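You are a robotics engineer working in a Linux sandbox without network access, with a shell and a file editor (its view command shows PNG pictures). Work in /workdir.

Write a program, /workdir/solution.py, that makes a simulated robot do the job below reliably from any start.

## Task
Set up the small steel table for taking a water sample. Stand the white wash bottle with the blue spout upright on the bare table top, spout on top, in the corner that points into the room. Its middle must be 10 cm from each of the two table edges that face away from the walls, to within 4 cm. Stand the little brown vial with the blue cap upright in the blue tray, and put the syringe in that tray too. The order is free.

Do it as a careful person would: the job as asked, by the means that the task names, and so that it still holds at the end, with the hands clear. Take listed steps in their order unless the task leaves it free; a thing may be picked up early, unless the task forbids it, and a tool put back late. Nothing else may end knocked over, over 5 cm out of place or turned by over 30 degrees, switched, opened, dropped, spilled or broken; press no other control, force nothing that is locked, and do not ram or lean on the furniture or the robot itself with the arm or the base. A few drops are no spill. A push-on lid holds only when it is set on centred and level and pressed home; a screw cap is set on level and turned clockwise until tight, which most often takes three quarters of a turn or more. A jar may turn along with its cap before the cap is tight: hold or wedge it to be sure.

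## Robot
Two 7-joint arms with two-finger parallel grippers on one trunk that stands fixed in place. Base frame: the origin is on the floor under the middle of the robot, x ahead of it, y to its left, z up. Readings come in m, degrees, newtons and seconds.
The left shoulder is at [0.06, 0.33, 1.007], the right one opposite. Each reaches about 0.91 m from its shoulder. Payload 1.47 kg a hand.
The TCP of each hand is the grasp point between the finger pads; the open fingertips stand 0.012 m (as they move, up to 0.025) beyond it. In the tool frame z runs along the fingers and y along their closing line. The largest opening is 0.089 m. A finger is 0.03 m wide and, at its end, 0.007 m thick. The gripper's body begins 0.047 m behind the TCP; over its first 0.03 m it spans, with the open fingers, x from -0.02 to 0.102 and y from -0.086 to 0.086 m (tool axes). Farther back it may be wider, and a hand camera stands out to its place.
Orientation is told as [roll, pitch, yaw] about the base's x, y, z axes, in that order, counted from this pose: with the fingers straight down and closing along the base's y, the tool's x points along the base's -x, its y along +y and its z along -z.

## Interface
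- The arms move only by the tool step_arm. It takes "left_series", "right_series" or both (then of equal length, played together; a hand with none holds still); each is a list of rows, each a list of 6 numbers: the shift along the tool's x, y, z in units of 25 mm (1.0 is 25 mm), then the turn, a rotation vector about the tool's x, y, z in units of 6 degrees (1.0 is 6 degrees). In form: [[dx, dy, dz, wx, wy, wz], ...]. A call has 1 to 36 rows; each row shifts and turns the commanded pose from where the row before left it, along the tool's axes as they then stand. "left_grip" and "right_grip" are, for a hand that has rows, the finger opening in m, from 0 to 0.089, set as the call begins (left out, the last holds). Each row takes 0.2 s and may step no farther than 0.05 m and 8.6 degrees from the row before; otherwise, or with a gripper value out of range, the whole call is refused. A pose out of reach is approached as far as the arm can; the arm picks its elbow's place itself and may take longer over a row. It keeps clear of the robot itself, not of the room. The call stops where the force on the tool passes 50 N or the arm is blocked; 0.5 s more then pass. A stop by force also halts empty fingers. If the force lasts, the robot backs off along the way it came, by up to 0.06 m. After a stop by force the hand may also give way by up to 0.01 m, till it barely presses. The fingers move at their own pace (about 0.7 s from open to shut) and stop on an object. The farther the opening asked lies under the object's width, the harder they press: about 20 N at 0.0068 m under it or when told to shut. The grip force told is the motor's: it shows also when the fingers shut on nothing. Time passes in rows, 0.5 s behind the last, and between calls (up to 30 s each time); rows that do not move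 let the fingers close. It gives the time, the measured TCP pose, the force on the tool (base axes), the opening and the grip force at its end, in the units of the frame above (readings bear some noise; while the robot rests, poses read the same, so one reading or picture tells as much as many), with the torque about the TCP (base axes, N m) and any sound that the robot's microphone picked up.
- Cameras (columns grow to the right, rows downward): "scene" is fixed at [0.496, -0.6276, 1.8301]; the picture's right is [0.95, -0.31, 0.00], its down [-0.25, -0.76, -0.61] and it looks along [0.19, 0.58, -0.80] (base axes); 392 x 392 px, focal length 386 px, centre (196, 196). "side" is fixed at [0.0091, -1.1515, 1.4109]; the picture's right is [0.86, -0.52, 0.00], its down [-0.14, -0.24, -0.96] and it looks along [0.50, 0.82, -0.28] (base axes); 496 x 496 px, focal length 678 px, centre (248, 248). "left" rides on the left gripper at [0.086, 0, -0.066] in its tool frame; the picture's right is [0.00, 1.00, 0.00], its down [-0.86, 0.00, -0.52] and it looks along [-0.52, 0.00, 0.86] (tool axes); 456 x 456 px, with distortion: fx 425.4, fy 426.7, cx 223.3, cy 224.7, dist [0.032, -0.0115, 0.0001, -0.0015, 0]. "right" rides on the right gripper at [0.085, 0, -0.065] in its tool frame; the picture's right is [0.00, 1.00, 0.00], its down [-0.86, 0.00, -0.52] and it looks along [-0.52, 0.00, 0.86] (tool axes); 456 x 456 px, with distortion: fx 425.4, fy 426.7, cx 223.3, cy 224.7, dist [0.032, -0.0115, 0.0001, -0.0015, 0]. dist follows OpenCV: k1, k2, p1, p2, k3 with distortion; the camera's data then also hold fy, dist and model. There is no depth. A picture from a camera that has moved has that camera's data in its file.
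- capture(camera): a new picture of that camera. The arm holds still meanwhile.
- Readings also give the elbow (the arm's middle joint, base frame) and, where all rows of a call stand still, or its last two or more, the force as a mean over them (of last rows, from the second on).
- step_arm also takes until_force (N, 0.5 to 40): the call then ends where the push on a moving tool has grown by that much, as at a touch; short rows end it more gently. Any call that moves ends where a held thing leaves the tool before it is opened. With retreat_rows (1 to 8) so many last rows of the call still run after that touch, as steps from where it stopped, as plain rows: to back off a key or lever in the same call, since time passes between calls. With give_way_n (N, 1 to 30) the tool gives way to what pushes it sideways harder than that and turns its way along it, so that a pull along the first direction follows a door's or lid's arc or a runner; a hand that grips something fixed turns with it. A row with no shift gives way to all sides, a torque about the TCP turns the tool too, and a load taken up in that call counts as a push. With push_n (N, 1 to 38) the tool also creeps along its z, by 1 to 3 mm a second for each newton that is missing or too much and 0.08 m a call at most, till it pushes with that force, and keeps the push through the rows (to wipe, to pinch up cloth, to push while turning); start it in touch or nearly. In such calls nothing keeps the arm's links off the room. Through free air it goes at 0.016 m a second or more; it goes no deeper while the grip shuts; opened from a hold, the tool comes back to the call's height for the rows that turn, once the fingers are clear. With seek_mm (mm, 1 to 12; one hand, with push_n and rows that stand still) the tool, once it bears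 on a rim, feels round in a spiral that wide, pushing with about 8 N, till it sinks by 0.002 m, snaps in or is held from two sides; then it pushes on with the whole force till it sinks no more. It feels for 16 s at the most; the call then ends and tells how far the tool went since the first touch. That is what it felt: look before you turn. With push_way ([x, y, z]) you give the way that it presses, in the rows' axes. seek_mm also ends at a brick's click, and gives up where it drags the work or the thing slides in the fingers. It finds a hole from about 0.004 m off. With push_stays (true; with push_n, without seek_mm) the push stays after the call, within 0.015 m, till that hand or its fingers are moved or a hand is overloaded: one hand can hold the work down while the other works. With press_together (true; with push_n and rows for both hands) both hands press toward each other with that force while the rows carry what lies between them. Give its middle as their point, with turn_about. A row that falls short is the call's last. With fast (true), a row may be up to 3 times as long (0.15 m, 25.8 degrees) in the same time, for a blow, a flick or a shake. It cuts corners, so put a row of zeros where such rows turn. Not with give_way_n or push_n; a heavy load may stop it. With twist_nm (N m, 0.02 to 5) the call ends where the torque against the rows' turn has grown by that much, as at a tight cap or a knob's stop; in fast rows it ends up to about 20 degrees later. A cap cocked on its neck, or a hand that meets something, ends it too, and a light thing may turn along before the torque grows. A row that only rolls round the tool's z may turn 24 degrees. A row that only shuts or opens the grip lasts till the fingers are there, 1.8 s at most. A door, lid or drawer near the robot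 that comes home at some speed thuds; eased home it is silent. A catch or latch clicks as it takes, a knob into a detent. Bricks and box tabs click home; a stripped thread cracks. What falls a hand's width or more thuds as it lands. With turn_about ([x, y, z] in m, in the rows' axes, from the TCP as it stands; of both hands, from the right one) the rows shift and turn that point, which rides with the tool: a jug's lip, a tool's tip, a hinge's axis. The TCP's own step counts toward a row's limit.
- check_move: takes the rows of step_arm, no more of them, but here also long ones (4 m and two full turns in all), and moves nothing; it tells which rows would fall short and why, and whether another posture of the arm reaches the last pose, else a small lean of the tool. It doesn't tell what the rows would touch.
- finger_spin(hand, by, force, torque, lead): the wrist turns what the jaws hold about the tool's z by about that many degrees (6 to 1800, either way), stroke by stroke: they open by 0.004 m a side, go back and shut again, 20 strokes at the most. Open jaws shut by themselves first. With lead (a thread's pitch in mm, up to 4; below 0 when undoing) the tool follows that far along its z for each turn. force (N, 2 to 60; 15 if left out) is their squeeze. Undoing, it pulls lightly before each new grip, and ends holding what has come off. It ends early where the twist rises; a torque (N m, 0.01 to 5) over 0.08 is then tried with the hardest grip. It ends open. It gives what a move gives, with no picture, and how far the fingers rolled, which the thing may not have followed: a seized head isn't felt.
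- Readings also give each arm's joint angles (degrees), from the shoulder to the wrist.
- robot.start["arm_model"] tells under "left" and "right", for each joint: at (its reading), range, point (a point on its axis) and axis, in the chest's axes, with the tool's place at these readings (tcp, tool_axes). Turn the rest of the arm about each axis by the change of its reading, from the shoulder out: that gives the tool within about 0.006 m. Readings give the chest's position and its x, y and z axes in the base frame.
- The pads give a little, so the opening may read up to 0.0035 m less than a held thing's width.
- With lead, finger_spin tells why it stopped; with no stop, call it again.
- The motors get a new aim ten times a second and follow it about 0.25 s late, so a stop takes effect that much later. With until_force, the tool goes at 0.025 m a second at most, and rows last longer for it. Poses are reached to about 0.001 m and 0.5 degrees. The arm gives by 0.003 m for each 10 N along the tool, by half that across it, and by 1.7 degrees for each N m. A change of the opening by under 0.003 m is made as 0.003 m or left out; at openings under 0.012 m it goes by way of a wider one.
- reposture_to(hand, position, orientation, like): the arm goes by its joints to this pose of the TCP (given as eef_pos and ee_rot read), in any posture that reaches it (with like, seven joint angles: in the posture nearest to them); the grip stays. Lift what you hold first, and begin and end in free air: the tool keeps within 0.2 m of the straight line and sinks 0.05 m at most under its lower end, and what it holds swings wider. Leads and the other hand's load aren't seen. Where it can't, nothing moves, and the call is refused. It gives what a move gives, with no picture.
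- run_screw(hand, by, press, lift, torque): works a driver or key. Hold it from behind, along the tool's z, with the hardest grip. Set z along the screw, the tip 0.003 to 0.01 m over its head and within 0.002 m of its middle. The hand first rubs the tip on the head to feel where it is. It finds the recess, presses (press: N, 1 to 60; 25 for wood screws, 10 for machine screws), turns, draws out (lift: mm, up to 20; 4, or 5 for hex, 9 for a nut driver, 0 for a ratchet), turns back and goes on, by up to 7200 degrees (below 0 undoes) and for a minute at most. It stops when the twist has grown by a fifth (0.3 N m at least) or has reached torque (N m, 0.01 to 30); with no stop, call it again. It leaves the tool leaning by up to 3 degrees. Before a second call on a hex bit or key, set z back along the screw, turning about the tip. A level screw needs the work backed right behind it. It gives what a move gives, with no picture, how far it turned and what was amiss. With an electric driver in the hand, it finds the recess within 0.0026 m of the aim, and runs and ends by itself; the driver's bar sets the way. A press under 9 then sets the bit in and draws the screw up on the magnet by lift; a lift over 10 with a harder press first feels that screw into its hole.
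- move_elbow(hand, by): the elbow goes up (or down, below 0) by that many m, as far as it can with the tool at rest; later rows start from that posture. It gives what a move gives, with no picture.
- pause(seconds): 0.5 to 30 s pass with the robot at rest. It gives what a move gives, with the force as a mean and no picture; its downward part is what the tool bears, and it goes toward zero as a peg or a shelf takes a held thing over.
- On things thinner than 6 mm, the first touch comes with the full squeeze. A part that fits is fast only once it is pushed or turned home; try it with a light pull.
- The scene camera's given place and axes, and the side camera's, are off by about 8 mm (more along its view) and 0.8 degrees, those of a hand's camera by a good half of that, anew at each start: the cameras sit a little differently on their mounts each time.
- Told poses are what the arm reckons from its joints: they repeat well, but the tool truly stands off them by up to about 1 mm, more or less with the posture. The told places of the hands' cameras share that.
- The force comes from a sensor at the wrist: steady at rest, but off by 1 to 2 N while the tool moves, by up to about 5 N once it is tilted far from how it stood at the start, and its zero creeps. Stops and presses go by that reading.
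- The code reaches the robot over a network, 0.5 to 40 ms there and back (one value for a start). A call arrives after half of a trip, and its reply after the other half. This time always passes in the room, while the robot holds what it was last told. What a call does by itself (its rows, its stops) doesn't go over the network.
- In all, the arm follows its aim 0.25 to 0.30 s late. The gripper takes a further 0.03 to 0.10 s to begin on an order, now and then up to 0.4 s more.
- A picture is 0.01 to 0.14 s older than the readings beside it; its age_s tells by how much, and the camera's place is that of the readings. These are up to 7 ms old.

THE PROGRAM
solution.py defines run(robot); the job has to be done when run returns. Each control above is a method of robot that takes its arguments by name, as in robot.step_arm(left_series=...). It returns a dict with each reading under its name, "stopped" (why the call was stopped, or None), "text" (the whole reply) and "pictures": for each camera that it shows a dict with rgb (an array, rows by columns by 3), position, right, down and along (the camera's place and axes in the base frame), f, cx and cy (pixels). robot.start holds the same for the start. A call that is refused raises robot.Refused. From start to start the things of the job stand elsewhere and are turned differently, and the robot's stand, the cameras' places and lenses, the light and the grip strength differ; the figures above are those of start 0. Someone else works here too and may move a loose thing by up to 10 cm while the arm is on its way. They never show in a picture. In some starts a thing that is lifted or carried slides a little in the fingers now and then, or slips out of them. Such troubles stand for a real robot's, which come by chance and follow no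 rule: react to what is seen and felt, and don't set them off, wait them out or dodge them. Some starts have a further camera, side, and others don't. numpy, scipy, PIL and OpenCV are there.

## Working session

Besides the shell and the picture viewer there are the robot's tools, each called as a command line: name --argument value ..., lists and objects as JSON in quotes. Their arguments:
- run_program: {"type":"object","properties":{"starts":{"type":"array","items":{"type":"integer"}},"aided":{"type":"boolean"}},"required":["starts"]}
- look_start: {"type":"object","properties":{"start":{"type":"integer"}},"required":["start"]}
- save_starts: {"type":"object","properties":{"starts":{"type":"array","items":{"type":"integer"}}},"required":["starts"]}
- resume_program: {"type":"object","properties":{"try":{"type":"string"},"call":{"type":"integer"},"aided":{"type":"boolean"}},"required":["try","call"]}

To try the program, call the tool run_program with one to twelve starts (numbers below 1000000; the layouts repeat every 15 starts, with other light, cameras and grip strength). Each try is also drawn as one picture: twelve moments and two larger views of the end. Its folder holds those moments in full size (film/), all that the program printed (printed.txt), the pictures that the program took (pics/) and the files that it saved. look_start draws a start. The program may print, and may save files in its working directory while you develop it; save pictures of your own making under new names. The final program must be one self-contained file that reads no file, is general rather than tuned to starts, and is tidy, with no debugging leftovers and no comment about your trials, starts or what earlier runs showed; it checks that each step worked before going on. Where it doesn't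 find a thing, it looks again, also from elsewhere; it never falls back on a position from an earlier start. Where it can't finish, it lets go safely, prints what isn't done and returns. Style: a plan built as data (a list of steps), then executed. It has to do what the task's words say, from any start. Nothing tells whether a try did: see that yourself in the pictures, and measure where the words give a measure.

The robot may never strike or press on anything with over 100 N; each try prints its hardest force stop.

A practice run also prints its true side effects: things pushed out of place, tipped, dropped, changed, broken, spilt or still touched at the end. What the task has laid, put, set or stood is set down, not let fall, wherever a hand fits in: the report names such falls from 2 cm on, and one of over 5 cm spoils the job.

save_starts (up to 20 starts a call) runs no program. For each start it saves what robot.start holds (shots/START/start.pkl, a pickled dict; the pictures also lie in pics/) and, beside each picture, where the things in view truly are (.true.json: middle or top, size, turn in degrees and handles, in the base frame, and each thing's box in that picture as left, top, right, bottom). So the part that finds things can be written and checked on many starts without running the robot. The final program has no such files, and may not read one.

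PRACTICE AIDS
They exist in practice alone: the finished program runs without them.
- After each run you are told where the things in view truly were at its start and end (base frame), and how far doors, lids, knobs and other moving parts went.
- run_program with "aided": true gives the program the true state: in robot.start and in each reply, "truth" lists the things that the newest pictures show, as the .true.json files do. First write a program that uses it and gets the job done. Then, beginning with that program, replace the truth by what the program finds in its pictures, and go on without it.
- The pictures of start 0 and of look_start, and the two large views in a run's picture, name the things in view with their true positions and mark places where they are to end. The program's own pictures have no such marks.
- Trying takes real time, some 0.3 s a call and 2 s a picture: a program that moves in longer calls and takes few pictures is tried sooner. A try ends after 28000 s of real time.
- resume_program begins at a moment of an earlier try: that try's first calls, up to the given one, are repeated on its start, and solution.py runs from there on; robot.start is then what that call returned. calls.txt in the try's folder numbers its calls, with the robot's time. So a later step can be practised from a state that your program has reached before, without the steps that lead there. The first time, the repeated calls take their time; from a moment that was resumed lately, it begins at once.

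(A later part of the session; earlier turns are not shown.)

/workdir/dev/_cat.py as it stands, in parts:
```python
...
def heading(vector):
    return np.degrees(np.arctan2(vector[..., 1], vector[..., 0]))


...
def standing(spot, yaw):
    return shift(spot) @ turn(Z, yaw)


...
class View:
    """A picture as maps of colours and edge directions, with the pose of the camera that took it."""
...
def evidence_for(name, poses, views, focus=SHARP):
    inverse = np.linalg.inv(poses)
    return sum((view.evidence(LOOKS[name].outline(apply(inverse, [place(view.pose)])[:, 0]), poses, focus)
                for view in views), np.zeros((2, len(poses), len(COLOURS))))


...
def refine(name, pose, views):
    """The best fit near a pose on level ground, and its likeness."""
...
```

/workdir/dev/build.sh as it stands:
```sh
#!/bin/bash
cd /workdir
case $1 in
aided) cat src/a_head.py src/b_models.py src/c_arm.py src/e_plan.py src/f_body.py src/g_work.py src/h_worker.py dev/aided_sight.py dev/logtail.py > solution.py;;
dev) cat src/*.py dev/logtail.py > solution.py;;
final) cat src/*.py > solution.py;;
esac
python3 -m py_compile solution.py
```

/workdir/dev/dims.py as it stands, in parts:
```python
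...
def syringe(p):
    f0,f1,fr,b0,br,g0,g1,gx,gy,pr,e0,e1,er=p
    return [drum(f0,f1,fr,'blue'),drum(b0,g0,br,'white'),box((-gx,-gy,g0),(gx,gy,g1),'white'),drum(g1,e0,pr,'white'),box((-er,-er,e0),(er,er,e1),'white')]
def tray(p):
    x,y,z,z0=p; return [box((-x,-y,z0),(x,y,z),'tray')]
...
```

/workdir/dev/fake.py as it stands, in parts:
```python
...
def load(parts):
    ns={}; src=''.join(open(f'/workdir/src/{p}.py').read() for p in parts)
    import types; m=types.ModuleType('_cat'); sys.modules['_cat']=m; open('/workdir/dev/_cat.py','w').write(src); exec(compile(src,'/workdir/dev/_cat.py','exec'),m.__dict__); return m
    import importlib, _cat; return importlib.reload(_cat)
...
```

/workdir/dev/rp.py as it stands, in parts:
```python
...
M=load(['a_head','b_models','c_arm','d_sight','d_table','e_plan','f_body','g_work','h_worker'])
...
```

run_program --starts '[190,191,192,193,194,195,196,197,199,200,202,204]'

```text
start 190: the program ran to its end; ended at 255 s after 145 calls; force stops 0; side effects: none; picture: runs/029_start190/film.png
truly, at the start (base frame, m): sample vial middle [0.621, -0.13, 0.88], turned -116.0 degrees; blue parts tray top [0.76, 0.142, 0.854], turned -178.0 degrees; filter syringe middle [0.495, 0.036, 0.861], turned -99.0 degrees; wash bottle middle [0.877, -0.226, 0.965], turned -56.0 degrees; service table top [0.75, -0.028, 0.85], turned 135.0 degrees; water polisher flush button middle [0.398, 0.426, 1.06], slid to -0.0 (shut 0.0, open 0.003); water polisher power switch middle [0.31, 0.509, 1.06], turned to 90.0 degrees (shut 0.0, open 90.0); water polisher feed valve middle [0.305, 0.475, 0.951], turned to 90.0 degrees (shut 0.0, open 90.0)
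truly, at the end (base frame, m): sample vial middle [0.825, 0.147, 0.884], turned -66.0 degrees; blue parts tray top [0.76, 0.142, 0.854], turned -178.0 degrees; filter syringe middle [0.725, 0.145, 0.865], turned 45.0 degrees; wash bottle middle [0.452, 0.02, 0.965], turned -17.0 degrees; service table top [0.75, -0.028, 0.85], turned 135.0 degrees; water polisher flush button middle [0.398, 0.426, 1.06], slid to -0.0 (shut 0.0, open 0.003); water polisher power switch middle [0.31, 0.509, 1.06], turned to 90.0 degrees (shut 0.0, open 90.0); water polisher feed valve middle [0.305, 0.475, 0.951], turned to 90.0 degrees (shut 0.0, open 90.0)
truly, parts that move: water polisher flush button slides from 0 (shut) to 3 (open) mm: -0 at the start, -0 to -0 on the way, -0 at the end; water polisher power switch turns from 0 (shut) to 90 (open) degrees: 90 at the start, 90 to 90 on the way, 90 at the end; water polisher feed valve turns from 0 (shut) to 90 (open) degrees: 90 at the start, 90 to 90 on the way, 90 at the end
The table is set up.

start 191: the program ran to its end; ended at 432 s after 253 calls; force stops 0; side effects: none; picture: runs/029_start191/film.png
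truly, at the start (base frame, m): sample vial middle [0.469, 0.033, 0.88], turned -40.0 degrees; blue parts tray top [0.783, 0.127, 0.854], turned -152.0 degrees; filter syringe middle [0.669, 0.307, 0.861], turned -92.0 degrees; wash bottle middle [0.847, -0.359, 0.965], turned -111.0 degrees; service table top [0.75, -0.028, 0.85], turned 135.0 degrees; water polisher flush button middle [0.398, 0.426, 1.06], slid to -0.0 (shut 0.0, open 0.003); water polisher power switch middle [0.31, 0.509, 1.06], turned to 90.0 degrees (shut 0.0, open 90.0); water polisher feed valve middle [0.305, 0.475, 0.951], turned to 90.0 degrees (shut 0.0, open 90.0)
truly, at the end (base frame, m): sample vial middle [0.775, 0.145, 0.884], turned 20.0 degrees; blue parts tray top [0.783, 0.127, 0.854], turned -152.0 degrees; filter syringe middle [0.757, 0.095, 0.865], turned 165.0 degrees; wash bottle middle [0.448, 0.017, 0.965], turned -73.0 degrees; service table top [0.75, -0.028, 0.85], turned 135.0 degrees; water polisher flush button middle [0.398, 0.426, 1.06], slid to -0.0 (shut 0.0, open 0.003); water polisher power switch middle [0.31, 0.509, 1.06], turned to 90.0 degrees (shut 0.0, open 90.0); water polisher feed valve middle [0.305, 0.475, 0.951], turned to 90.0 degrees (shut 0.0, open 90.0)
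truly, parts that move: water polisher flush button slides from 0 (shut) to 3 (open) mm: -0 at the start, -0 to -0 on the way, -0 at the end; water polisher power switch turns from 0 (shut) to 90 (open) degrees: 90 at the start, 90 to 90 on the way, 90 at the end; water polisher feed valve turns from 0 (shut) to 90 (open) degrees: 90 at the start, 90 to 90 on the way, 90 at the end
Trying anew: the bottle slid down in the fingers.
Trying anew: the bottle slid down in the fingers.
The table is set up.

start 192: the program ran to its end; ended at 399 s after 212 calls; force stops 0; side effects: none; picture: runs/029_start192/film.png
truly, at the start (base frame, m): sample vial middle [0.529, 0.165, 0.88], turned 1.0 degrees; blue parts tray top [0.827, 0.115, 0.854], turned 45.0 degrees; filter syringe middle [0.749, 0.369, 0.861], turned 139.0 degrees; wash bottle middle [0.882, -0.21, 0.965], turned -177.0 degrees; service table top [0.785, 0.007, 0.85], turned 135.0 degrees; water polisher flush button middle [0.433, 0.462, 1.06], slid to -0.0 (shut 0.0, open 0.003)
truly, at the end (base frame, m): sample vial middle [0.79, 0.123, 0.884], turned 16.0 degrees; blue parts tray top [0.827, 0.115, 0.854], turned 45.0 degrees; filter syringe middle [0.783, 0.045, 0.865], turned -30.0 degrees; wash bottle middle [0.48, 0.054, 0.965], turned -143.0 degrees; service table top [0.785, 0.007, 0.85], turned 135.0 degrees; water polisher flush button middle [0.433, 0.462, 1.06], slid to -0.0 (shut 0.0, open 0.003); water polisher power switch middle [0.346, 0.544, 1.06], turned to 90.0 degrees (shut 0.0, open 90.0); water polisher feed valve middle [0.341, 0.51, 0.951], turned to 90.0 degrees (shut 0.0, open 90.0)
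truly, parts that move: water polisher flush button slides from 0 (shut) to 3 (open) mm: -0 at the start, -0 to -0 on the way, -0 at the end; water polisher power switch turns from 0 (shut) to 90 (open) degrees: 90 at the start, 90 to 90 on the way, 90 at the end; water polisher feed valve turns from 0 (shut) to 90 (open) degrees: 90 at the start, 90 to 90 on the way, 90 at the end
Trying anew: the syringe isn't where it should be.
The table is set up.

start 193: the program ran to its end; ended at 344 s after 187 calls; force stops 0; side effects: none; picture: runs/029_start193/film.png
truly, at the start (base frame, m): sample vial middle [0.576, -0.004, 0.88], turned -118.0 degrees; blue parts tray top [0.81, 0.132, 0.854], turned -121.0 degrees; filter syringe middle [0.631, 0.287, 0.861], turned 165.0 degrees; wash bottle middle [0.53, -0.134, 0.965], turned -126.0 degrees; service table top [0.75, -0.028, 0.85], turned 135.0 degrees; water polisher flush button middle [0.398, 0.426, 1.06], slid to -0.0 (shut 0.0, open 0.003); water polisher power switch middle [0.31, 0.509, 1.06], turned to 90.0 degrees (shut 0.0, open 90.0); water polisher feed valve middle [0.305, 0.475, 0.951], turned to 90.0 degrees (shut 0.0, open 90.0)
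truly, at the end (base frame, m): sample vial middle [0.832, 0.166, 0.884], turned 3.0 degrees; blue parts tray top [0.81, 0.132, 0.854], turned -121.0 degrees; filter syringe middle [0.78, 0.081, 0.865], turned 0.0 degrees; wash bottle middle [0.45, 0.016, 0.965], turned -99.0 degrees; service table top [0.75, -0.028, 0.85], turned 135.0 degrees; water polisher flush button middle [0.398, 0.426, 1.06], slid to -0.0 (shut 0.0, open 0.003); water polisher power switch middle [0.31, 0.509, 1.06], turned to 90.0 degrees (shut 0.0, open 90.0); water polisher feed valve middle [0.305, 0.475, 0.951], turned to 90.0 degrees (shut 0.0, open 90.0)
truly, parts that move: water polisher flush button slides from 0 (shut) to 3 (open) mm: -0 at the start, -0 to -0 on the way, -0 at the end; water polisher power switch turns from 0 (shut) to 90 (open) degrees: 90 at the start, 90 to 90 on the way, 90 at the end; water polisher feed valve turns from 0 (shut) to 90 (open) degrees: 90 at the start, 90 to 90 on the way, 90 at the end
Trying anew: the right arm came out in a posture that leaves no way down.
The table is set up.

start 194: the program ran to its end; ended at 272 s after 153 calls; force stops 0; side effects: none; picture: runs/029_start194/film.png
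truly, at the start (base frame, m): sample vial middle [0.711, -0.077, 0.88], turned 142.0 degrees; blue parts tray top [0.865, 0.041, 0.854], turned 36.0 degrees; filter syringe middle [0.684, 0.257, 0.861], turned 20.0 degrees; wash bottle middle [0.619, -0.086, 0.965], turned 46.0 degrees; service table top [0.785, -0.064, 0.85], turned 135.0 degrees; water polisher flush button middle [0.433, 0.391, 1.06], slid to -0.0 (shut 0.0, open 0.003)
truly, at the end (base frame, m): sample vial middle [0.812, -0.019, 0.884], turned 128.0 degrees; blue parts tray top [0.865, 0.041, 0.854], turned 36.0 degrees; filter syringe middle [0.835, 0.016, 0.865], turned -15.0 degrees; wash bottle middle [0.487, -0.011, 0.965], turned 45.0 degrees; service table top [0.785, -0.064, 0.85], turned 135.0 degrees; water polisher flush button middle [0.433, 0.391, 1.06], slid to -0.0 (shut 0.0, open 0.003)
truly, parts that move: water polisher flush button slides from 0 (shut) to 3 (open) mm: -0 at the start, -0 to -0 on the way, -0 at the end
The table is set up.

start 195: the program ran to its end; ended at 255 s after 149 calls; force stops 0; side effects: none; picture: runs/029_start195/film.png
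truly, at the start (base frame, m): sample vial middle [0.616, -0.151, 0.88], turned 45.0 degrees; blue parts tray top [0.816, -0.033, 0.854], turned 48.0 degrees; filter syringe middle [0.575, 0.06, 0.861], turned 74.0 degrees; wash bottle middle [0.645, -0.225, 0.965], turned -37.0 degrees; service table top [0.785, -0.064, 0.85], turned 135.0 degrees; water polisher flush button middle [0.433, 0.391, 1.06], slid to -0.0 (shut 0.0, open 0.003)
truly, at the end (base frame, m): sample vial middle [0.794, -0.009, 0.884], turned 46.0 degrees; blue parts tray top [0.816, -0.033, 0.854], turned 48.0 degrees; filter syringe middle [0.796, -0.062, 0.865], turned 0.0 degrees; wash bottle middle [0.488, -0.016, 0.965], turned -19.0 degrees; service table top [0.785, -0.064, 0.85], turned 135.0 degrees; water polisher flush button middle [0.433, 0.391, 1.06], slid to -0.0 (shut 0.0, open 0.003)
truly, parts that move: water polisher flush button slides from 0 (shut) to 3 (open) mm: -0 at the start, -0 to -0 on the way, -0 at the end
The table is set up.

start 196: the program ran to its end; ended at 770 s after 392 calls; force stops 0; side effects: none; picture: runs/029_start196/film.png
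truly, at the start (base frame, m): sample vial middle [0.525, 0.15, 0.88], turned 27.0 degrees; blue parts tray top [0.894, 0.118, 0.854], turned 32.0 degrees; filter syringe middle [0.735, 0.286, 0.861], turned 142.0 degrees; wash bottle middle [0.867, -0.333, 0.965], turned 102.0 degrees; service table top [0.785, 0.007, 0.85], turned 135.0 degrees; water polisher power switch middle [0.346, 0.544, 1.06], turned to 90.0 degrees (shut 0.0, open 90.0); water polisher feed valve middle [0.341, 0.51, 0.951], turned to 90.0 degrees (shut 0.0, open 90.0)
truly, at the end (base frame, m): sample vial middle [0.901, 0.118, 0.884], turned 109.0 degrees; blue parts tray top [0.901, 0.119, 0.854], turned 32.0 degrees; filter syringe middle [0.851, 0.089, 0.865], turned -15.0 degrees; wash bottle middle [0.481, 0.059, 0.965], turned 146.0 degrees; service table top [0.785, 0.007, 0.85], turned 135.0 degrees; water polisher power switch middle [0.346, 0.544, 1.06], turned to 90.0 degrees (shut 0.0, open 90.0); water polisher feed valve middle [0.341, 0.51, 0.951], turned to 90.0 degrees (shut 0.0, open 90.0)
truly, parts that move: water polisher power switch turns from 0 (shut) to 90 (open) degrees: 90 at the start, 90 to 90 on the way, 90 at the end; water polisher feed valve turns from 0 (shut) to 90 (open) degrees: 90 at the start, 90 to 90 on the way, 90 at the end; water polisher door turns from 0 (shut) to 110 (open) degrees: 0 at the start, 0 to 0 on the way, 0 at the end
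Trying anew: the syringe isn't where it should be.
Trying anew: the syringe isn't where it should be.
Trying anew: the syringe isn't where it should be.
Trying anew: the vial slid down in the fingers.
The table is set up.

start 197: the program ran to its end; ended at 252 s after 144 calls; force stops 0; side effects: none; picture: runs/029_start197/film.png
truly, at the start (base frame, m): sample vial middle [0.49, -0.105, 0.88], turned 97.0 degrees; blue parts tray top [0.788, 0.009, 0.854], turned 23.0 degrees; filter syringe middle [0.627, 0.159, 0.861], turned 57.0 degrees; wash bottle middle [0.7, -0.23, 0.965], turned -42.0 degrees; service table top [0.75, -0.028, 0.85], turned 135.0 degrees; water polisher power switch middle [0.31, 0.509, 1.06], turned to 90.0 degrees (shut 0.0, open 90.0); water polisher feed valve middle [0.305, 0.475, 0.951], turned to 90.0 degrees (shut 0.0, open 90.0)
truly, at the end (base frame, m): sample vial middle [0.797, -0.004, 0.884], turned 113.0 degrees; blue parts tray top [0.788, 0.009, 0.854], turned 23.0 degrees; filter syringe middle [0.745, 0.01, 0.865], turned 60.0 degrees; wash bottle middle [0.449, 0.017, 0.965], turned -3.0 degrees; service table top [0.75, -0.028, 0.85], turned 135.0 degrees; water polisher power switch middle [0.31, 0.509, 1.06], turned to 90.0 degrees (shut 0.0, open 90.0); water polisher feed valve middle [0.305, 0.475, 0.951], turned to 90.0 degrees (shut 0.0, open 90.0)
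truly, parts that move: water polisher power switch turns from 0 (shut) to 90 (open) degrees: 90 at the start, 90 to 90 on the way, 90 at the end; water polisher feed valve turns from 0 (shut) to 90 (open) degrees: 90 at the start, 90 to 90 on the way, 90 at the end
The table is set up.

start 199: the program ran to its end; ended at 335 s after 193 calls; force stops 0; side effects: none; picture: runs/029_start199/film.png
truly, at the start (base frame, m): sample vial middle [0.504, 0.063, 0.88], turned 113.0 degrees; blue parts tray top [0.811, 0.036, 0.854], turned 45.0 degrees; filter syringe middle [0.545, -0.025, 0.861], turned 50.0 degrees; wash bottle middle [0.831, -0.396, 0.965], turned -60.0 degrees; service table top [0.75, -0.099, 0.85], turned 135.0 degrees; water polisher power switch middle [0.31, 0.438, 1.06], turned to 90.0 degrees (shut 0.0, open 90.0)
truly, at the end (base frame, m): sample vial middle [0.764, -0.058, 0.884], turned 97.0 degrees; blue parts tray top [0.811, 0.036, 0.854], turned 45.0 degrees; filter syringe middle [0.766, -0.006, 0.865], turned 15.0 degrees; wash bottle middle [0.451, -0.051, 0.965], turned -27.0 degrees; service table top [0.75, -0.099, 0.85], turned 135.0 degrees; water polisher flush button middle [0.398, 0.355, 1.06], slid to -0.0 (shut 0.0, open 0.003); water polisher power switch middle [0.31, 0.438, 1.06], turned to 90.0 degrees (shut 0.0, open 90.0); water polisher feed valve middle [0.305, 0.404, 0.951], turned to 90.0 degrees (shut 0.0, open 90.0)
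truly, parts that move: water polisher power switch turns from 0 (shut) to 90 (open) degrees: 90 at the start, 90 to 90 on the way, 90 at the end; water polisher flush button slides from 0 (shut) to 3 (open) mm: -0 at the start, -0 to -0 on the way, -0 at the end; water polisher feed valve turns from 0 (shut) to 90 (open) degrees: 90 at the start, 90 to 90 on the way, 90 at the end
Trying anew: the syringe isn't where it should be.
The table is set up.

start 200: the program ran to its end; ended at 599 s after 348 calls; force stops 0; side effects: none; picture: runs/029_start200/film.png
truly, at the start (base frame, m): sample vial middle [0.606, 0.054, 0.88], turned -56.0 degrees; blue parts tray top [0.846, 0.151, 0.854], turned 58.0 degrees; filter syringe middle [0.672, 0.291, 0.861], turned -63.0 degrees; wash bottle middle [0.839, -0.339, 0.965], turned -106.0 degrees; service table top [0.785, 0.007, 0.85], turned 135.0 degrees; water polisher flush button middle [0.433, 0.462, 1.06], slid to -0.0 (shut 0.0, open 0.003); water polisher power switch middle [0.346, 0.544, 1.06], turned to 90.0 degrees (shut 0.0, open 90.0); water polisher feed valve middle [0.341, 0.51, 0.951], turned to 90.0 degrees (shut 0.0, open 90.0)
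truly, at the end (base frame, m): sample vial middle [0.843, 0.178, 0.884], turned -42.0 degrees; blue parts tray top [0.846, 0.151, 0.854], turned 58.0 degrees; filter syringe middle [0.826, 0.119, 0.865], turned -30.0 degrees; wash bottle middle [0.486, 0.054, 0.965], turned -62.0 degrees; service table top [0.785, 0.007, 0.85], turned 135.0 degrees; water polisher flush button middle [0.433, 0.462, 1.06], slid to -0.0 (shut 0.0, open 0.003); water polisher power switch middle [0.346, 0.544, 1.06], turned to 90.0 degrees (shut 0.0, open 90.0); water polisher feed valve middle [0.341, 0.51, 0.951], turned to 90.0 degrees (shut 0.0, open 90.0)
truly, parts that move: water polisher flush button slides from 0 (shut) to 3 (open) mm: -0 at the start, -0 to -0 on the way, -0 at the end; water polisher power switch turns from 0 (shut) to 90 (open) degrees: 90 at the start, 90 to 90 on the way, 90 at the end; water polisher feed valve turns from 0 (shut) to 90 (open) degrees: 90 at the start, 90 to 90 on the way, 90 at the end
Trying anew: the left hand didn't get there: stopped in row 7 (left hand): the held thing left the tool; the commanded pose is now the measured one.
Trying anew: the bottle slid down in the fingers.
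Trying anew: the bottle slid down in the fingers.
The table is set up.

start 202: the program ran to its end; ended at 377 s after 163 calls; force stops 0; side effects: none; picture: runs/029_start202/film.png
truly, at the start (base frame, m): sample vial middle [0.553, -0.191, 0.88], turned -94.0 degrees; blue parts tray top [0.669, -0.02, 0.854], turned -137.0 degrees; filter syringe middle [0.551, 0.179, 0.861], turned 122.0 degrees; wash bottle middle [0.841, -0.172, 0.965], turned -84.0 degrees; service table top [0.75, -0.028, 0.85], turned 135.0 degrees; water polisher power switch middle [0.31, 0.509, 1.06], turned to 90.0 degrees (shut 0.0, open 90.0); water polisher feed valve middle [0.305, 0.475, 0.951], turned to 90.0 degrees (shut 0.0, open 90.0)
truly, at the end (base frame, m): sample vial middle [0.717, 0.023, 0.884], turned -95.0 degrees; blue parts tray top [0.669, -0.02, 0.854], turned -137.0 degrees; filter syringe middle [0.644, -0.045, 0.865], turned 150.0 degrees; wash bottle middle [0.45, 0.02, 0.965], turned -58.0 degrees; service table top [0.75, -0.028, 0.85], turned 135.0 degrees; water polisher power switch middle [0.31, 0.509, 1.06], turned to 90.0 degrees (shut 0.0, open 90.0); water polisher feed valve middle [0.305, 0.475, 0.951], turned to 90.0 degrees (shut 0.0, open 90.0)
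truly, parts that move: water polisher power switch turns from 0 (shut) to 90 (open) degrees: 90 at the start, 90 to 90 on the way, 90 at the end; water polisher feed valve turns from 0 (shut) to 90 (open) degrees: 90 at the start, 90 to 90 on the way, 90 at the end
The table is set up.

start 204: the program ran to its end; ended at 311 s after 172 calls; force stops 0; side effects: none; picture: runs/029_start204/film.png
truly, at the start (base frame, m): sample vial middle [0.347, -0.256, 0.88], turned 80.0 degrees; blue parts tray top [0.555, -0.486, 0.854], turned 99.0 degrees; filter syringe middle [0.75, -0.277, 0.861], turned 130.0 degrees; wash bottle middle [0.27, -0.508, 0.965], turned 172.0 degrees; service table top [0.51, -0.55, 0.85], turned 90.0 degrees; water polisher flush button middle [0.583, 0.02, 1.06], slid to -0.0 (shut 0.0, open 0.003); water polisher power switch middle [0.579, 0.14, 1.06], turned to 90.0 degrees (shut 0.0, open 90.0); water polisher feed valve middle [0.552, 0.12, 0.951], turned to 90.0 degrees (shut 0.0, open 90.0); parts tray middle [0.555, -0.486, 0.885], turned 99.0 degrees
truly, at the end (base frame, m): sample vial middle [0.548, -0.546, 0.884], turned 35.0 degrees; blue parts tray top [0.555, -0.486, 0.854], turned 99.0 degrees; filter syringe middle [0.554, -0.465, 0.865], turned 165.0 degrees; wash bottle middle [0.327, -0.301, 0.965], turned -154.0 degrees; service table top [0.51, -0.55, 0.85], turned 90.0 degrees; water polisher door middle [0.583, 0.336, 1.062], turned to 0.0 degrees (shut 0.0, open 110.0); water polisher power switch middle [0.579, 0.14, 1.06], turned to 90.0 degrees (shut 0.0, open 90.0)
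truly, parts that move: water polisher flush button slides from 0 (shut) to 3 (open) mm: -0 at the start, -0 to -0 on the way, -0 at the end; water polisher power switch turns from 0 (shut) to 90 (open) degrees: 90 at the start, 90 to 90 on the way, 90 at the end; water polisher feed valve turns from 0 (shut) to 90 (open) degrees: 90 at the start, 90 to 90 on the way, 90 at the end; water polisher door turns from 0 (shut) to 110 (open) degrees: 0 at the start, 0 to 0 on the way, 0 at the end
The table is set up.
```

```bash
cd /workdir
cat src/*.py | cmp - solution.py && echo "solution.py is the final build"
python3 - <<'EOF'
import numpy as np
# start: table(x,y,yaw), tray(x,y,yaw), bottle, vial, syringe(x,y,z,yaw) as told at the end
D={190:((.75,-.028,135),(.76,.142,-178),(.452,.02,.965),(.825,.147,.884),(.725,.145,.865,45)),
191:((.75,-.028,135),(.783,.127,-152),(.448,.017,.965),(.775,.145,.884),(.757,.095,.865,165)),
192:((.785,.007,135),(.827,.115,45),(.48,.054,.965),(.79,.123,.884),(.783,.045,.865,-30)),
193:((.75,-.028,135),(.81,.132,-121),(.45,.016,.965),(.832,.166,.884),(.78,.081,.865,0)),
194:((.785,-.064,135),(.865,.041,36),(.487,-.011,.965),(.812,-.019,.884),(.835,.016,.865,-15)),
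195:((.785,-.064,135),(.816,-.033,48),(.488,-.016,.965),(.794,-.009,.884),(.796,-.062,.865,0)),
196:((.785,.007,135),(.901,.119,32),(.481,.059,.965),(.901,.118,.884),(.851,.089,.865,-15)),
197:((.75,-.028,135),(.788,.009,23),(.449,.017,.965),(.797,-.004,.884),(.745,.01,.865,60)),
199:((.75,-.099,135),(.811,.036,45),(.451,-.051,.965),(.764,-.058,.884),(.766,-.006,.865,15)),
200:((.785,.007,135),(.846,.151,58),(.486,.054,.965),(.843,.178,.884),(.826,.119,.865,-30)),
202:((.75,-.028,135),(.669,-.02,-137),(.45,.02,.965),(.717,.023,.884),(.644,-.045,.865,150)),
204:((.51,-.55,90),(.555,-.486,99),(.327,-.301,.965),(.548,-.546,.884),(.554,-.465,.865,165))}
def loc(f,p,add=0):
    a=np.radians(f[2]+add); d=np.array(p[:2])-f[:2]; return np.array([d@[np.cos(a),np.sin(a)],d@[-np.sin(a),np.cos(a)]])
for s,(T,R,b,v,y) in D.items():
    e=(loc(T,b,-180)+[.35,.28])*100; w=.06*np.array([np.cos(np.radians(y[3])),np.sin(np.radians(y[3]))])
    ins=lambda p:((np.array([.15,.1])-np.abs(loc(R,p))).min()*100).round(1)
    print(s,'bottle from edges cm',e.round(1),'| vial inside tray by',ins(v),'| syringe ends inside by',min(ins(y[:2]+w),ins(y[:2]-w)))
EOF
python3 - <<'EOF'
from PIL import Image, ImageDraw
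S=[190,191,192,193,194,195,196,197,199,200,202,204]
out=Image.new('RGB',(1600,1200))
for i,s in enumerate(S):
    im=Image.open(f'/workdir/runs/029_start{s}/film.png').convert('RGB').crop((120,600,520,1000))
    ImageDraw.Draw(im).text((5,5),str(s),fill=(255,0,0)); out.paste(im,(i%4*400,i//4*400))
out.save('/workdir/dev/ends029.png')
EOF
ls runs/029_start196 runs/029_start196/film; ls runs/029_start196/pics | wc -l
```

```text
solution.py is the final build
190 bottle from edges cm [10.5 10.3] | vial inside tray by 8.5 | syringe ends inside by 5.5
191 bottle from edges cm [10.5  9.8] | vial inside tray by 8.0 | syringe ends inside by 4.3
192 bottle from edges cm [10.1  9.8] | vial inside tray by 6.8 | syringe ends inside by 2.4
193 bottle from edges cm [10.7  9.9] | vial inside tray by 9.9 | syringe ends inside by 4.8
194 bottle from edges cm [10.2 10.7] | vial inside tray by 7.2 | syringe ends inside by 5.1
195 bottle from edges cm [10.6 10.4] | vial inside tray by 6.8 | syringe ends inside by 5.1
196 bottle from edges cm [ 9.8 10.2] | vial inside tray by 9.9 | syringe ends inside by 5.1
197 bottle from edges cm [10.5  9.9] | vial inside tray by 8.5 | syringe ends inside by 4.6
199 bottle from edges cm [10.5 10.3] | vial inside tray by 5.0 | syringe ends inside by 3.7
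200 bottle from edges cm [10.5 10.2] | vial inside tray by 8.3 | syringe ends inside by 4.0
202 bottle from edges cm [10.4 10.2] | vial inside tray by 8.6 | syringe ends inside by 4.1
204 bottle from edges cm [10.1  9.7] | vial inside tray by 8.4 | syringe ends inside by 4.3
runs/029_start196:
calls.txt
film
film.png
pics
printed.txt
solution.py

runs/029_start196/film:
00_0s.png
01_22s.png
02_44s.png
03_91s.png
04_120s.png
05_178s.png
06_235s.png
07_331s.png
08_429s.png
09_513s.png
10_656s.png
11_770s.png
176
```

View /workdir/runs/029_start196/film.png

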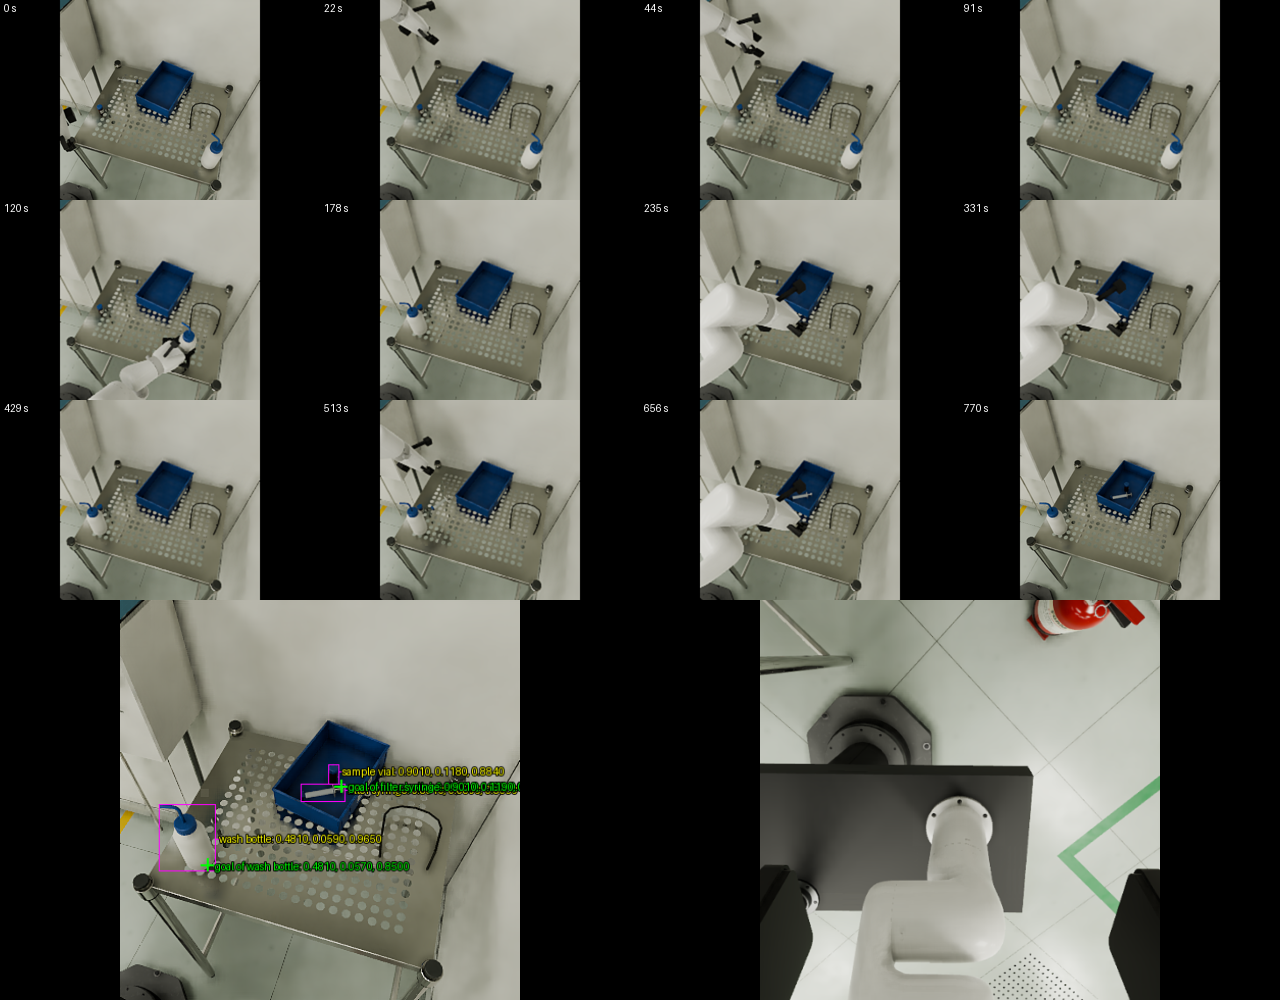

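View /workdir/dev/ends029.png

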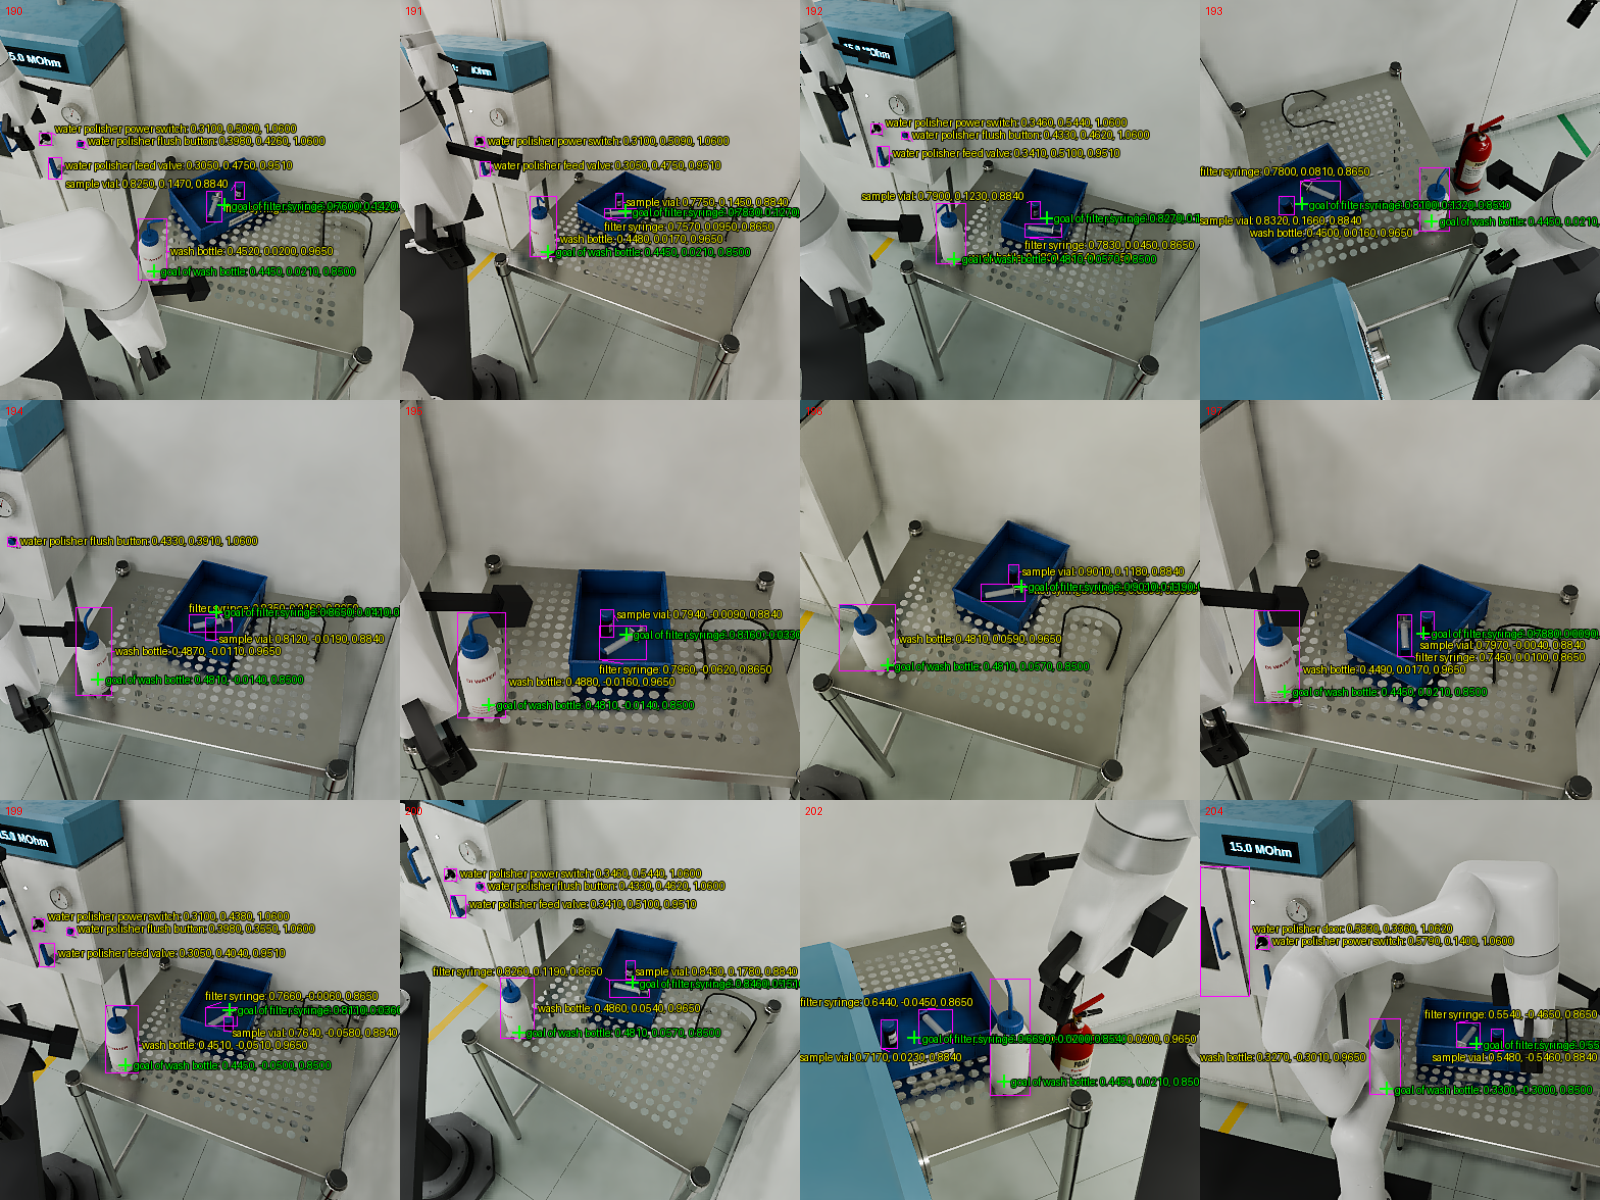

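```bash
cd /workdir && cat runs/029_start196/printed.txt; ls runs/029_start196/pics | grep png | tr '\n' ' '; echo; awk '{printf "%s:%s:%s ", $1,$2,substr($4,1,3)}' runs/029_start196/calls.txt | cut -d' ' -f255-392; python3 - <<'EOF'
import json,glob
for f in sorted(glob.glob('/workdir/runs/029_start196/pics/*.json'))[-36:]:
    j=json.load(open(f)); print(f[-16:],[round(x,2) for x in j['position']])
EOF
```

```text
Trying anew: the syringe isn't where it should be.
Trying anew: the syringe isn't where it should be.
Trying anew: the syringe isn't where it should be.
Trying anew: the vial slid down in the fingers.
The table is set up.
000_left.png 000_right.png 000_scene.png 000_side.png 014_left.png 017_left.png 023_left.png 031_right.png 039_left.png 049_right.png 063_right.png 065_right.png 067_right.png 071_right.png 073_right.png 087_right.png 100_left.png 102_left.png 104_left.png 108_left.png 119_left.png 121_left.png 124_left.png 132_right.png 134_right.png 136_right.png 147_left.png 149_left.png 151_left.png 154_left.png 165_left.png 168_left.png 171_left.png 178_right.png 180_right.png 182_right.png 193_left.png 195_left.png 197_left.png 200_left.png 211_left.png 213_left.png 216_left.png 224_right.png 226_right.png 228_right.png 242_left.png 244_left.png 246_left.png 248_left.png 251_left.png 253_left.png 263_left.png 272_left.png 274_left.png 276_left.png 279_left.png 281_left.png 286_left.png 292_left.png 303_left.png 306_left.png 308_left.png 311_left.png 313_left.png 331_left.png 333_left.png 336_left.png 343_right.png 345_right.png 347_right.png 357_left.png 360_left.png 370_left.png 372_left.png 374_left.png 377_left.png 380_left.png 385_left.png 390_left.png 399_left.png 401_left.png 405_left.png 412_right.png 414_right.png 416_right.png 424_left.png 427_left.png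 
255:541.4:ste 256:543.3:ste 257:543.3:cap 258:545.6:ste 259:547.4:rep 260:549.2:rep 261:550.3:rep 262:552.1:rep 263:553.9:ste 264:563.8:ste 265:565.4:rep 266:567.0:rep 267:568.5:rep 268:568.5:cap 269:570.5:ste 270:570.5:cap 271:571.8:ste 272:571.8:cap 273:572.8:ste 274:575.3:ste 275:575.3:cap 276:577.5:ste 277:577.5:cap 278:578.5:ste 279:580.8:ste 280:583.2:ste 281:585.7:ste 282:591.2:ste 283:596.5:ste 284:601.3:ste 285:602.2:ste 286:604.1:ste 287:606.2:ste 288:607.4:rep 289:608.6:rep 290:609.9:rep 291:611.0:ste 292:612.4:rep 293:613.5:rep 294:613.5:cap 295:615.7:rep 296:615.7:cap 297:617.0:rep 298:618.8:rep 299:618.8:cap 300:620.5:rep 301:622.0:rep 302:622.7:ste 303:624.1:rep 304:625.2:rep 305:626.4:rep 306:626.4:cap 307:627.9:rep 308:627.9:cap 309:629.3:rep 310:629.3:cap 311:655.7:rep 312:657.0:rep 313:658.2:rep 314:659.7:ste 315:661.1:rep 316:662.2:rep 317:663.3:rep 318:664.0:ste 319:664.0:cap 320:665.4:rep 321:666.6:rep 322:666.6:cap 323:669.0:rep 324:670.1:rep 325:671.2:rep 326:672.7:ste 327:673.4:ste 328:678.1:ste 329:679.4:rep 330:680.7:rep 331:682.1:rep 332:682.1:cap 333:684.0:ste 334:684.0:cap 335:685.4:ste 336:685.4:cap 337:686.3:ste 338:688.7:ste 339:688.7:cap 340:690.9:ste 341:690.9:cap 342:692.3:ste 343:694.6:ste 344:697.1:ste 345:699.7:ste 346:699.7:cap 347:703.5:ste 348:708.6:ste 349:709.7:ste 350:711.6:ste 351:711.6:cap 352:713.6:ste 353:714.8:rep 354:715.9:rep 355:717.7:rep 356:719.5:rep 357:720.6:ste 358:722.1:rep 359:724.1:rep 360:724.1:cap 361:726.2:rep 362:726.2:cap 363:727.6:rep 364:729.5:rep 365:729.5:cap 366:731.1:rep 367:732.7:rep 368:733.4:ste 369:735.3:rep 370:736.5:rep 371:737.6:rep 372:737.6:cap 373:739.2:rep 374:739.2:cap 375:741.1:rep 376:741.1:cap 377:751.9:rep 378:753.4:rep 379:755.4:rep 380:756.8:ste 381:758.2:rep 382:759.4:rep 383:760.5:rep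 384:760.5:cap 385:761.8:rep 386:763.0:rep 387:763.0:cap 388:764.5:rep 389:766.4:rep 390:767.5:rep 391:769.0:ste 392:769.7:ste
cs/263_left.json [0.69, 0.21, 1.03]
cs/272_left.json [0.65, 0.16, 1.25]
cs/274_left.json [0.65, 0.16, 1.15]
cs/276_left.json [0.65, 0.16, 1.05]
cs/279_left.json [0.66, 0.16, 1.01]
cs/281_left.json [0.66, 0.16, 0.98]
cs/286_left.json [0.87, 0.08, 1.08]
cs/292_left.json [0.85, 0.09, 1.05]
cs/303_left.json [0.48, 0.15, 1.25]
cs/306_left.json [0.5, 0.14, 1.15]
cs/308_left.json [0.51, 0.14, 1.07]
cs/311_left.json [0.5, 0.13, 1.03]
cs/313_left.json [0.49, 0.13, 1.0]
cs/331_left.json [0.58, 0.04, 1.33]
cs/333_left.json [0.68, 0.22, 1.32]
cs/336_left.json [0.52, 0.19, 1.3]
s/343_right.json [0.74, -0.21, 1.32]
s/345_right.json [0.78, -0.09, 1.27]
s/347_right.json [0.76, -0.14, 1.3]
cs/357_left.json [0.79, 0.13, 1.28]
cs/360_left.json [0.78, 0.09, 1.28]
cs/370_left.json [0.66, 0.15, 1.26]
cs/372_left.json [0.65, 0.15, 1.16]
cs/374_left.json [0.66, 0.15, 1.07]
cs/377_left.json [0.67, 0.14, 1.04]
cs/380_left.json [0.68, 0.14, 1.01]
cs/385_left.json [0.9, 0.12, 1.11]
cs/390_left.json [0.87, 0.12, 1.08]
cs/399_left.json [0.58, 0.04, 1.33]
cs/401_left.json [0.68, 0.22, 1.32]
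cs/405_left.json [0.52, 0.19, 1.3]
s/412_right.json [0.74, -0.21, 1.32]
s/414_right.json [0.78, -0.09, 1.27]
s/416_right.json [0.76, -0.14, 1.3]
cs/424_left.json [0.79, 0.13, 1.28]
cs/427_left.json [0.78, 0.09, 1.28]
```

```bash
cd /workdir/dev && cat > dbg.py <<'EOF'
from rp import *
import json,glob
from PIL import Image, ImageDraw
d='/workdir/runs/029_start196/pics/'
tray=M.standing(np.array([0.897,0.118,0.85]),32)
for f in sorted(glob.glob(d+'*_left.png'))[1:]:
    j=json.load(open(f[:-4]+'.json')); j['rgb']=np.array(Image.open(f).convert('RGB'))
    V=M.View(j)
    if M.evidence_for('tray',tray[None],[V])[0].sum()<120: continue
    p,fit=M.refine('tray',tray,[V]); print(f[-12:-4],np.round(j['position'],2),p[:2,3].round(4),round(M.heading(p[:3,0]),1),round(fit,2))
N=['286','292','308','313','331','333','370','374']
out=Image.new('RGB',(4*400,2*400))
for i,n in enumerate(N):
    im=Image.open(d+n+'_left.png').convert('RGB').resize((400,400)); ImageDraw.Draw(im).text((4,4),n,fill=(255,0,0)); out.paste(im,(i%4*400,i//4*400))
out.save('/workdir/dev/v196.png')
EOF
python3 dbg.py
```

```text
014_left [0.57 0.06 1.33] [0.893 0.115] 31.0 0.69
017_left [0.75 0.24 1.33] [0.897 0.122] 31.2 0.88
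023_left [0.51 0.2  1.3 ] [0.895 0.12 ] 32.3 0.6
039_left [0.77 0.08 1.27] [0.898 0.116] 32.3 0.87
119_left [0.58 0.04 1.33] [0.894 0.118] 32.5 0.72
121_left [0.68 0.22 1.32] [0.895 0.119] 32.5 0.89
124_left [0.52 0.19 1.3 ] [0.892 0.119] 32.6 0.64
165_left [0.58 0.04 1.33] [0.89  0.119] 32.3 0.76
168_left [0.68 0.22 1.32] [0.895 0.119] 32.3 0.9
171_left [0.52 0.19 1.3 ] [0.891 0.12 ] 32.6 0.6
211_left [0.58 0.04 1.33] [0.89 0.12] 33.6 0.75
213_left [0.68 0.22 1.32] [0.895 0.119] 32.5 0.9
216_left [0.52 0.19 1.3 ] [0.892 0.119] 32.6 0.6
242_left [0.48 0.31 1.31] [0.887 0.117] 32.6 0.14
244_left [0.55 0.3  1.21] [0.892 0.127] 31.7 0.14
246_left [0.61 0.3  1.11] [0.895 0.128] 32.5 0.33
248_left [0.67 0.29 1.03] [0.886 0.121] 32.3 0.31
272_left [0.65 0.16 1.25] [0.897 0.123] 33.0 0.92
274_left [0.65 0.16 1.15] [0.893 0.121] 31.8 0.84
286_left [0.87 0.08 1.08] [0.897 0.124] 32.0 0.9
331_left [0.58 0.04 1.33] [0.899 0.117] 30.9 0.77
333_left [0.68 0.22 1.32] [0.902 0.119] 32.0 0.87
336_left [0.52 0.19 1.3 ] [0.902 0.119] 33.3 0.54
357_left [0.79 0.13 1.28] [0.902 0.117] 32.2 0.95
360_left [0.78 0.09 1.28] [0.902 0.117] 31.8 0.95
370_left [0.66 0.15 1.26] [0.902 0.12 ] 31.7 0.89
372_left [0.65 0.15 1.16] [0.904 0.118] 32.2 0.87
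374_left [0.66 0.15 1.07] [0.903 0.117] 30.7 0.7
377_left [0.67 0.14 1.04] [0.904 0.118] 29.9 0.7
380_left [0.68 0.14 1.01] [0.904 0.12 ] 32.5 0.72
385_left [0.9  0.12 1.11] [0.903 0.118] 31.5 0.96
390_left [0.87 0.12 1.08] [0.897 0.12 ] 33.3 0.89
399_left [0.58 0.04 1.33] [0.899 0.118] 31.7 0.78
401_left [0.68 0.22 1.32] [0.901 0.119] 31.7 0.87
405_left [0.52 0.19 1.3 ] [0.902 0.119] 33.8 0.59
424_left [0.79 0.13 1.28] [0.903 0.117] 32.0 0.95
427_left [0.78 0.09 1.28] [0.9  0.12] 31.7 0.95
```

View /workdir/dev/v196.png

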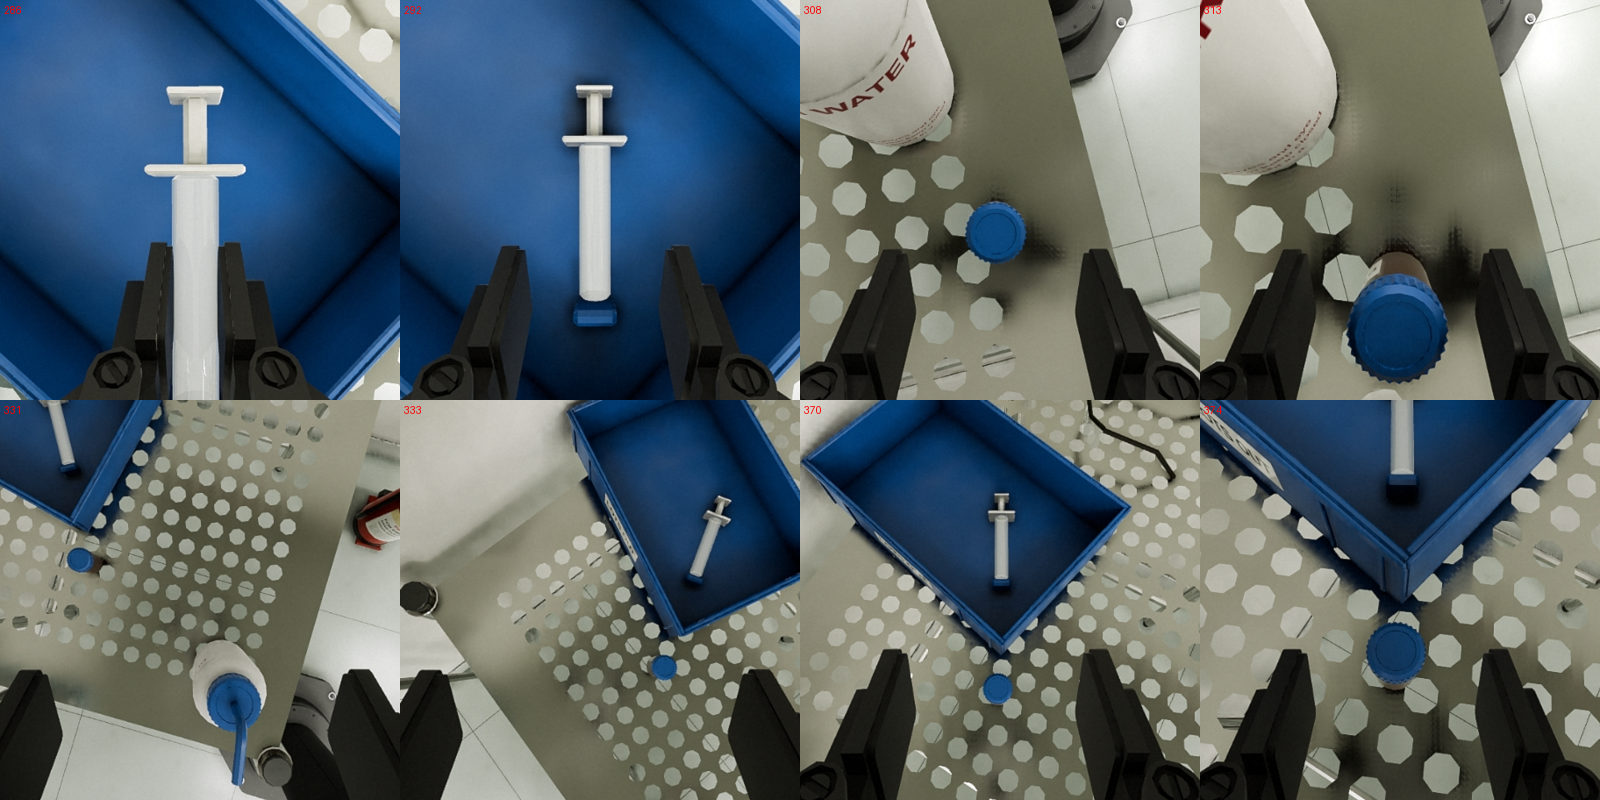

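```bash
cd /workdir && cp solution.py dev/final_029.py && cat > solution.py <<'EOF'
def run(robot):
    s = robot.start
    print({k[5:]: s[k] for k in s if k.startswith("left_")}, s.get("stopped"))
    print(s["text"][:300])
    r = robot.pause(seconds=1.0)
    print("at rest", r["left_wrist_force"])
EOF
```

```text
(no output)
```

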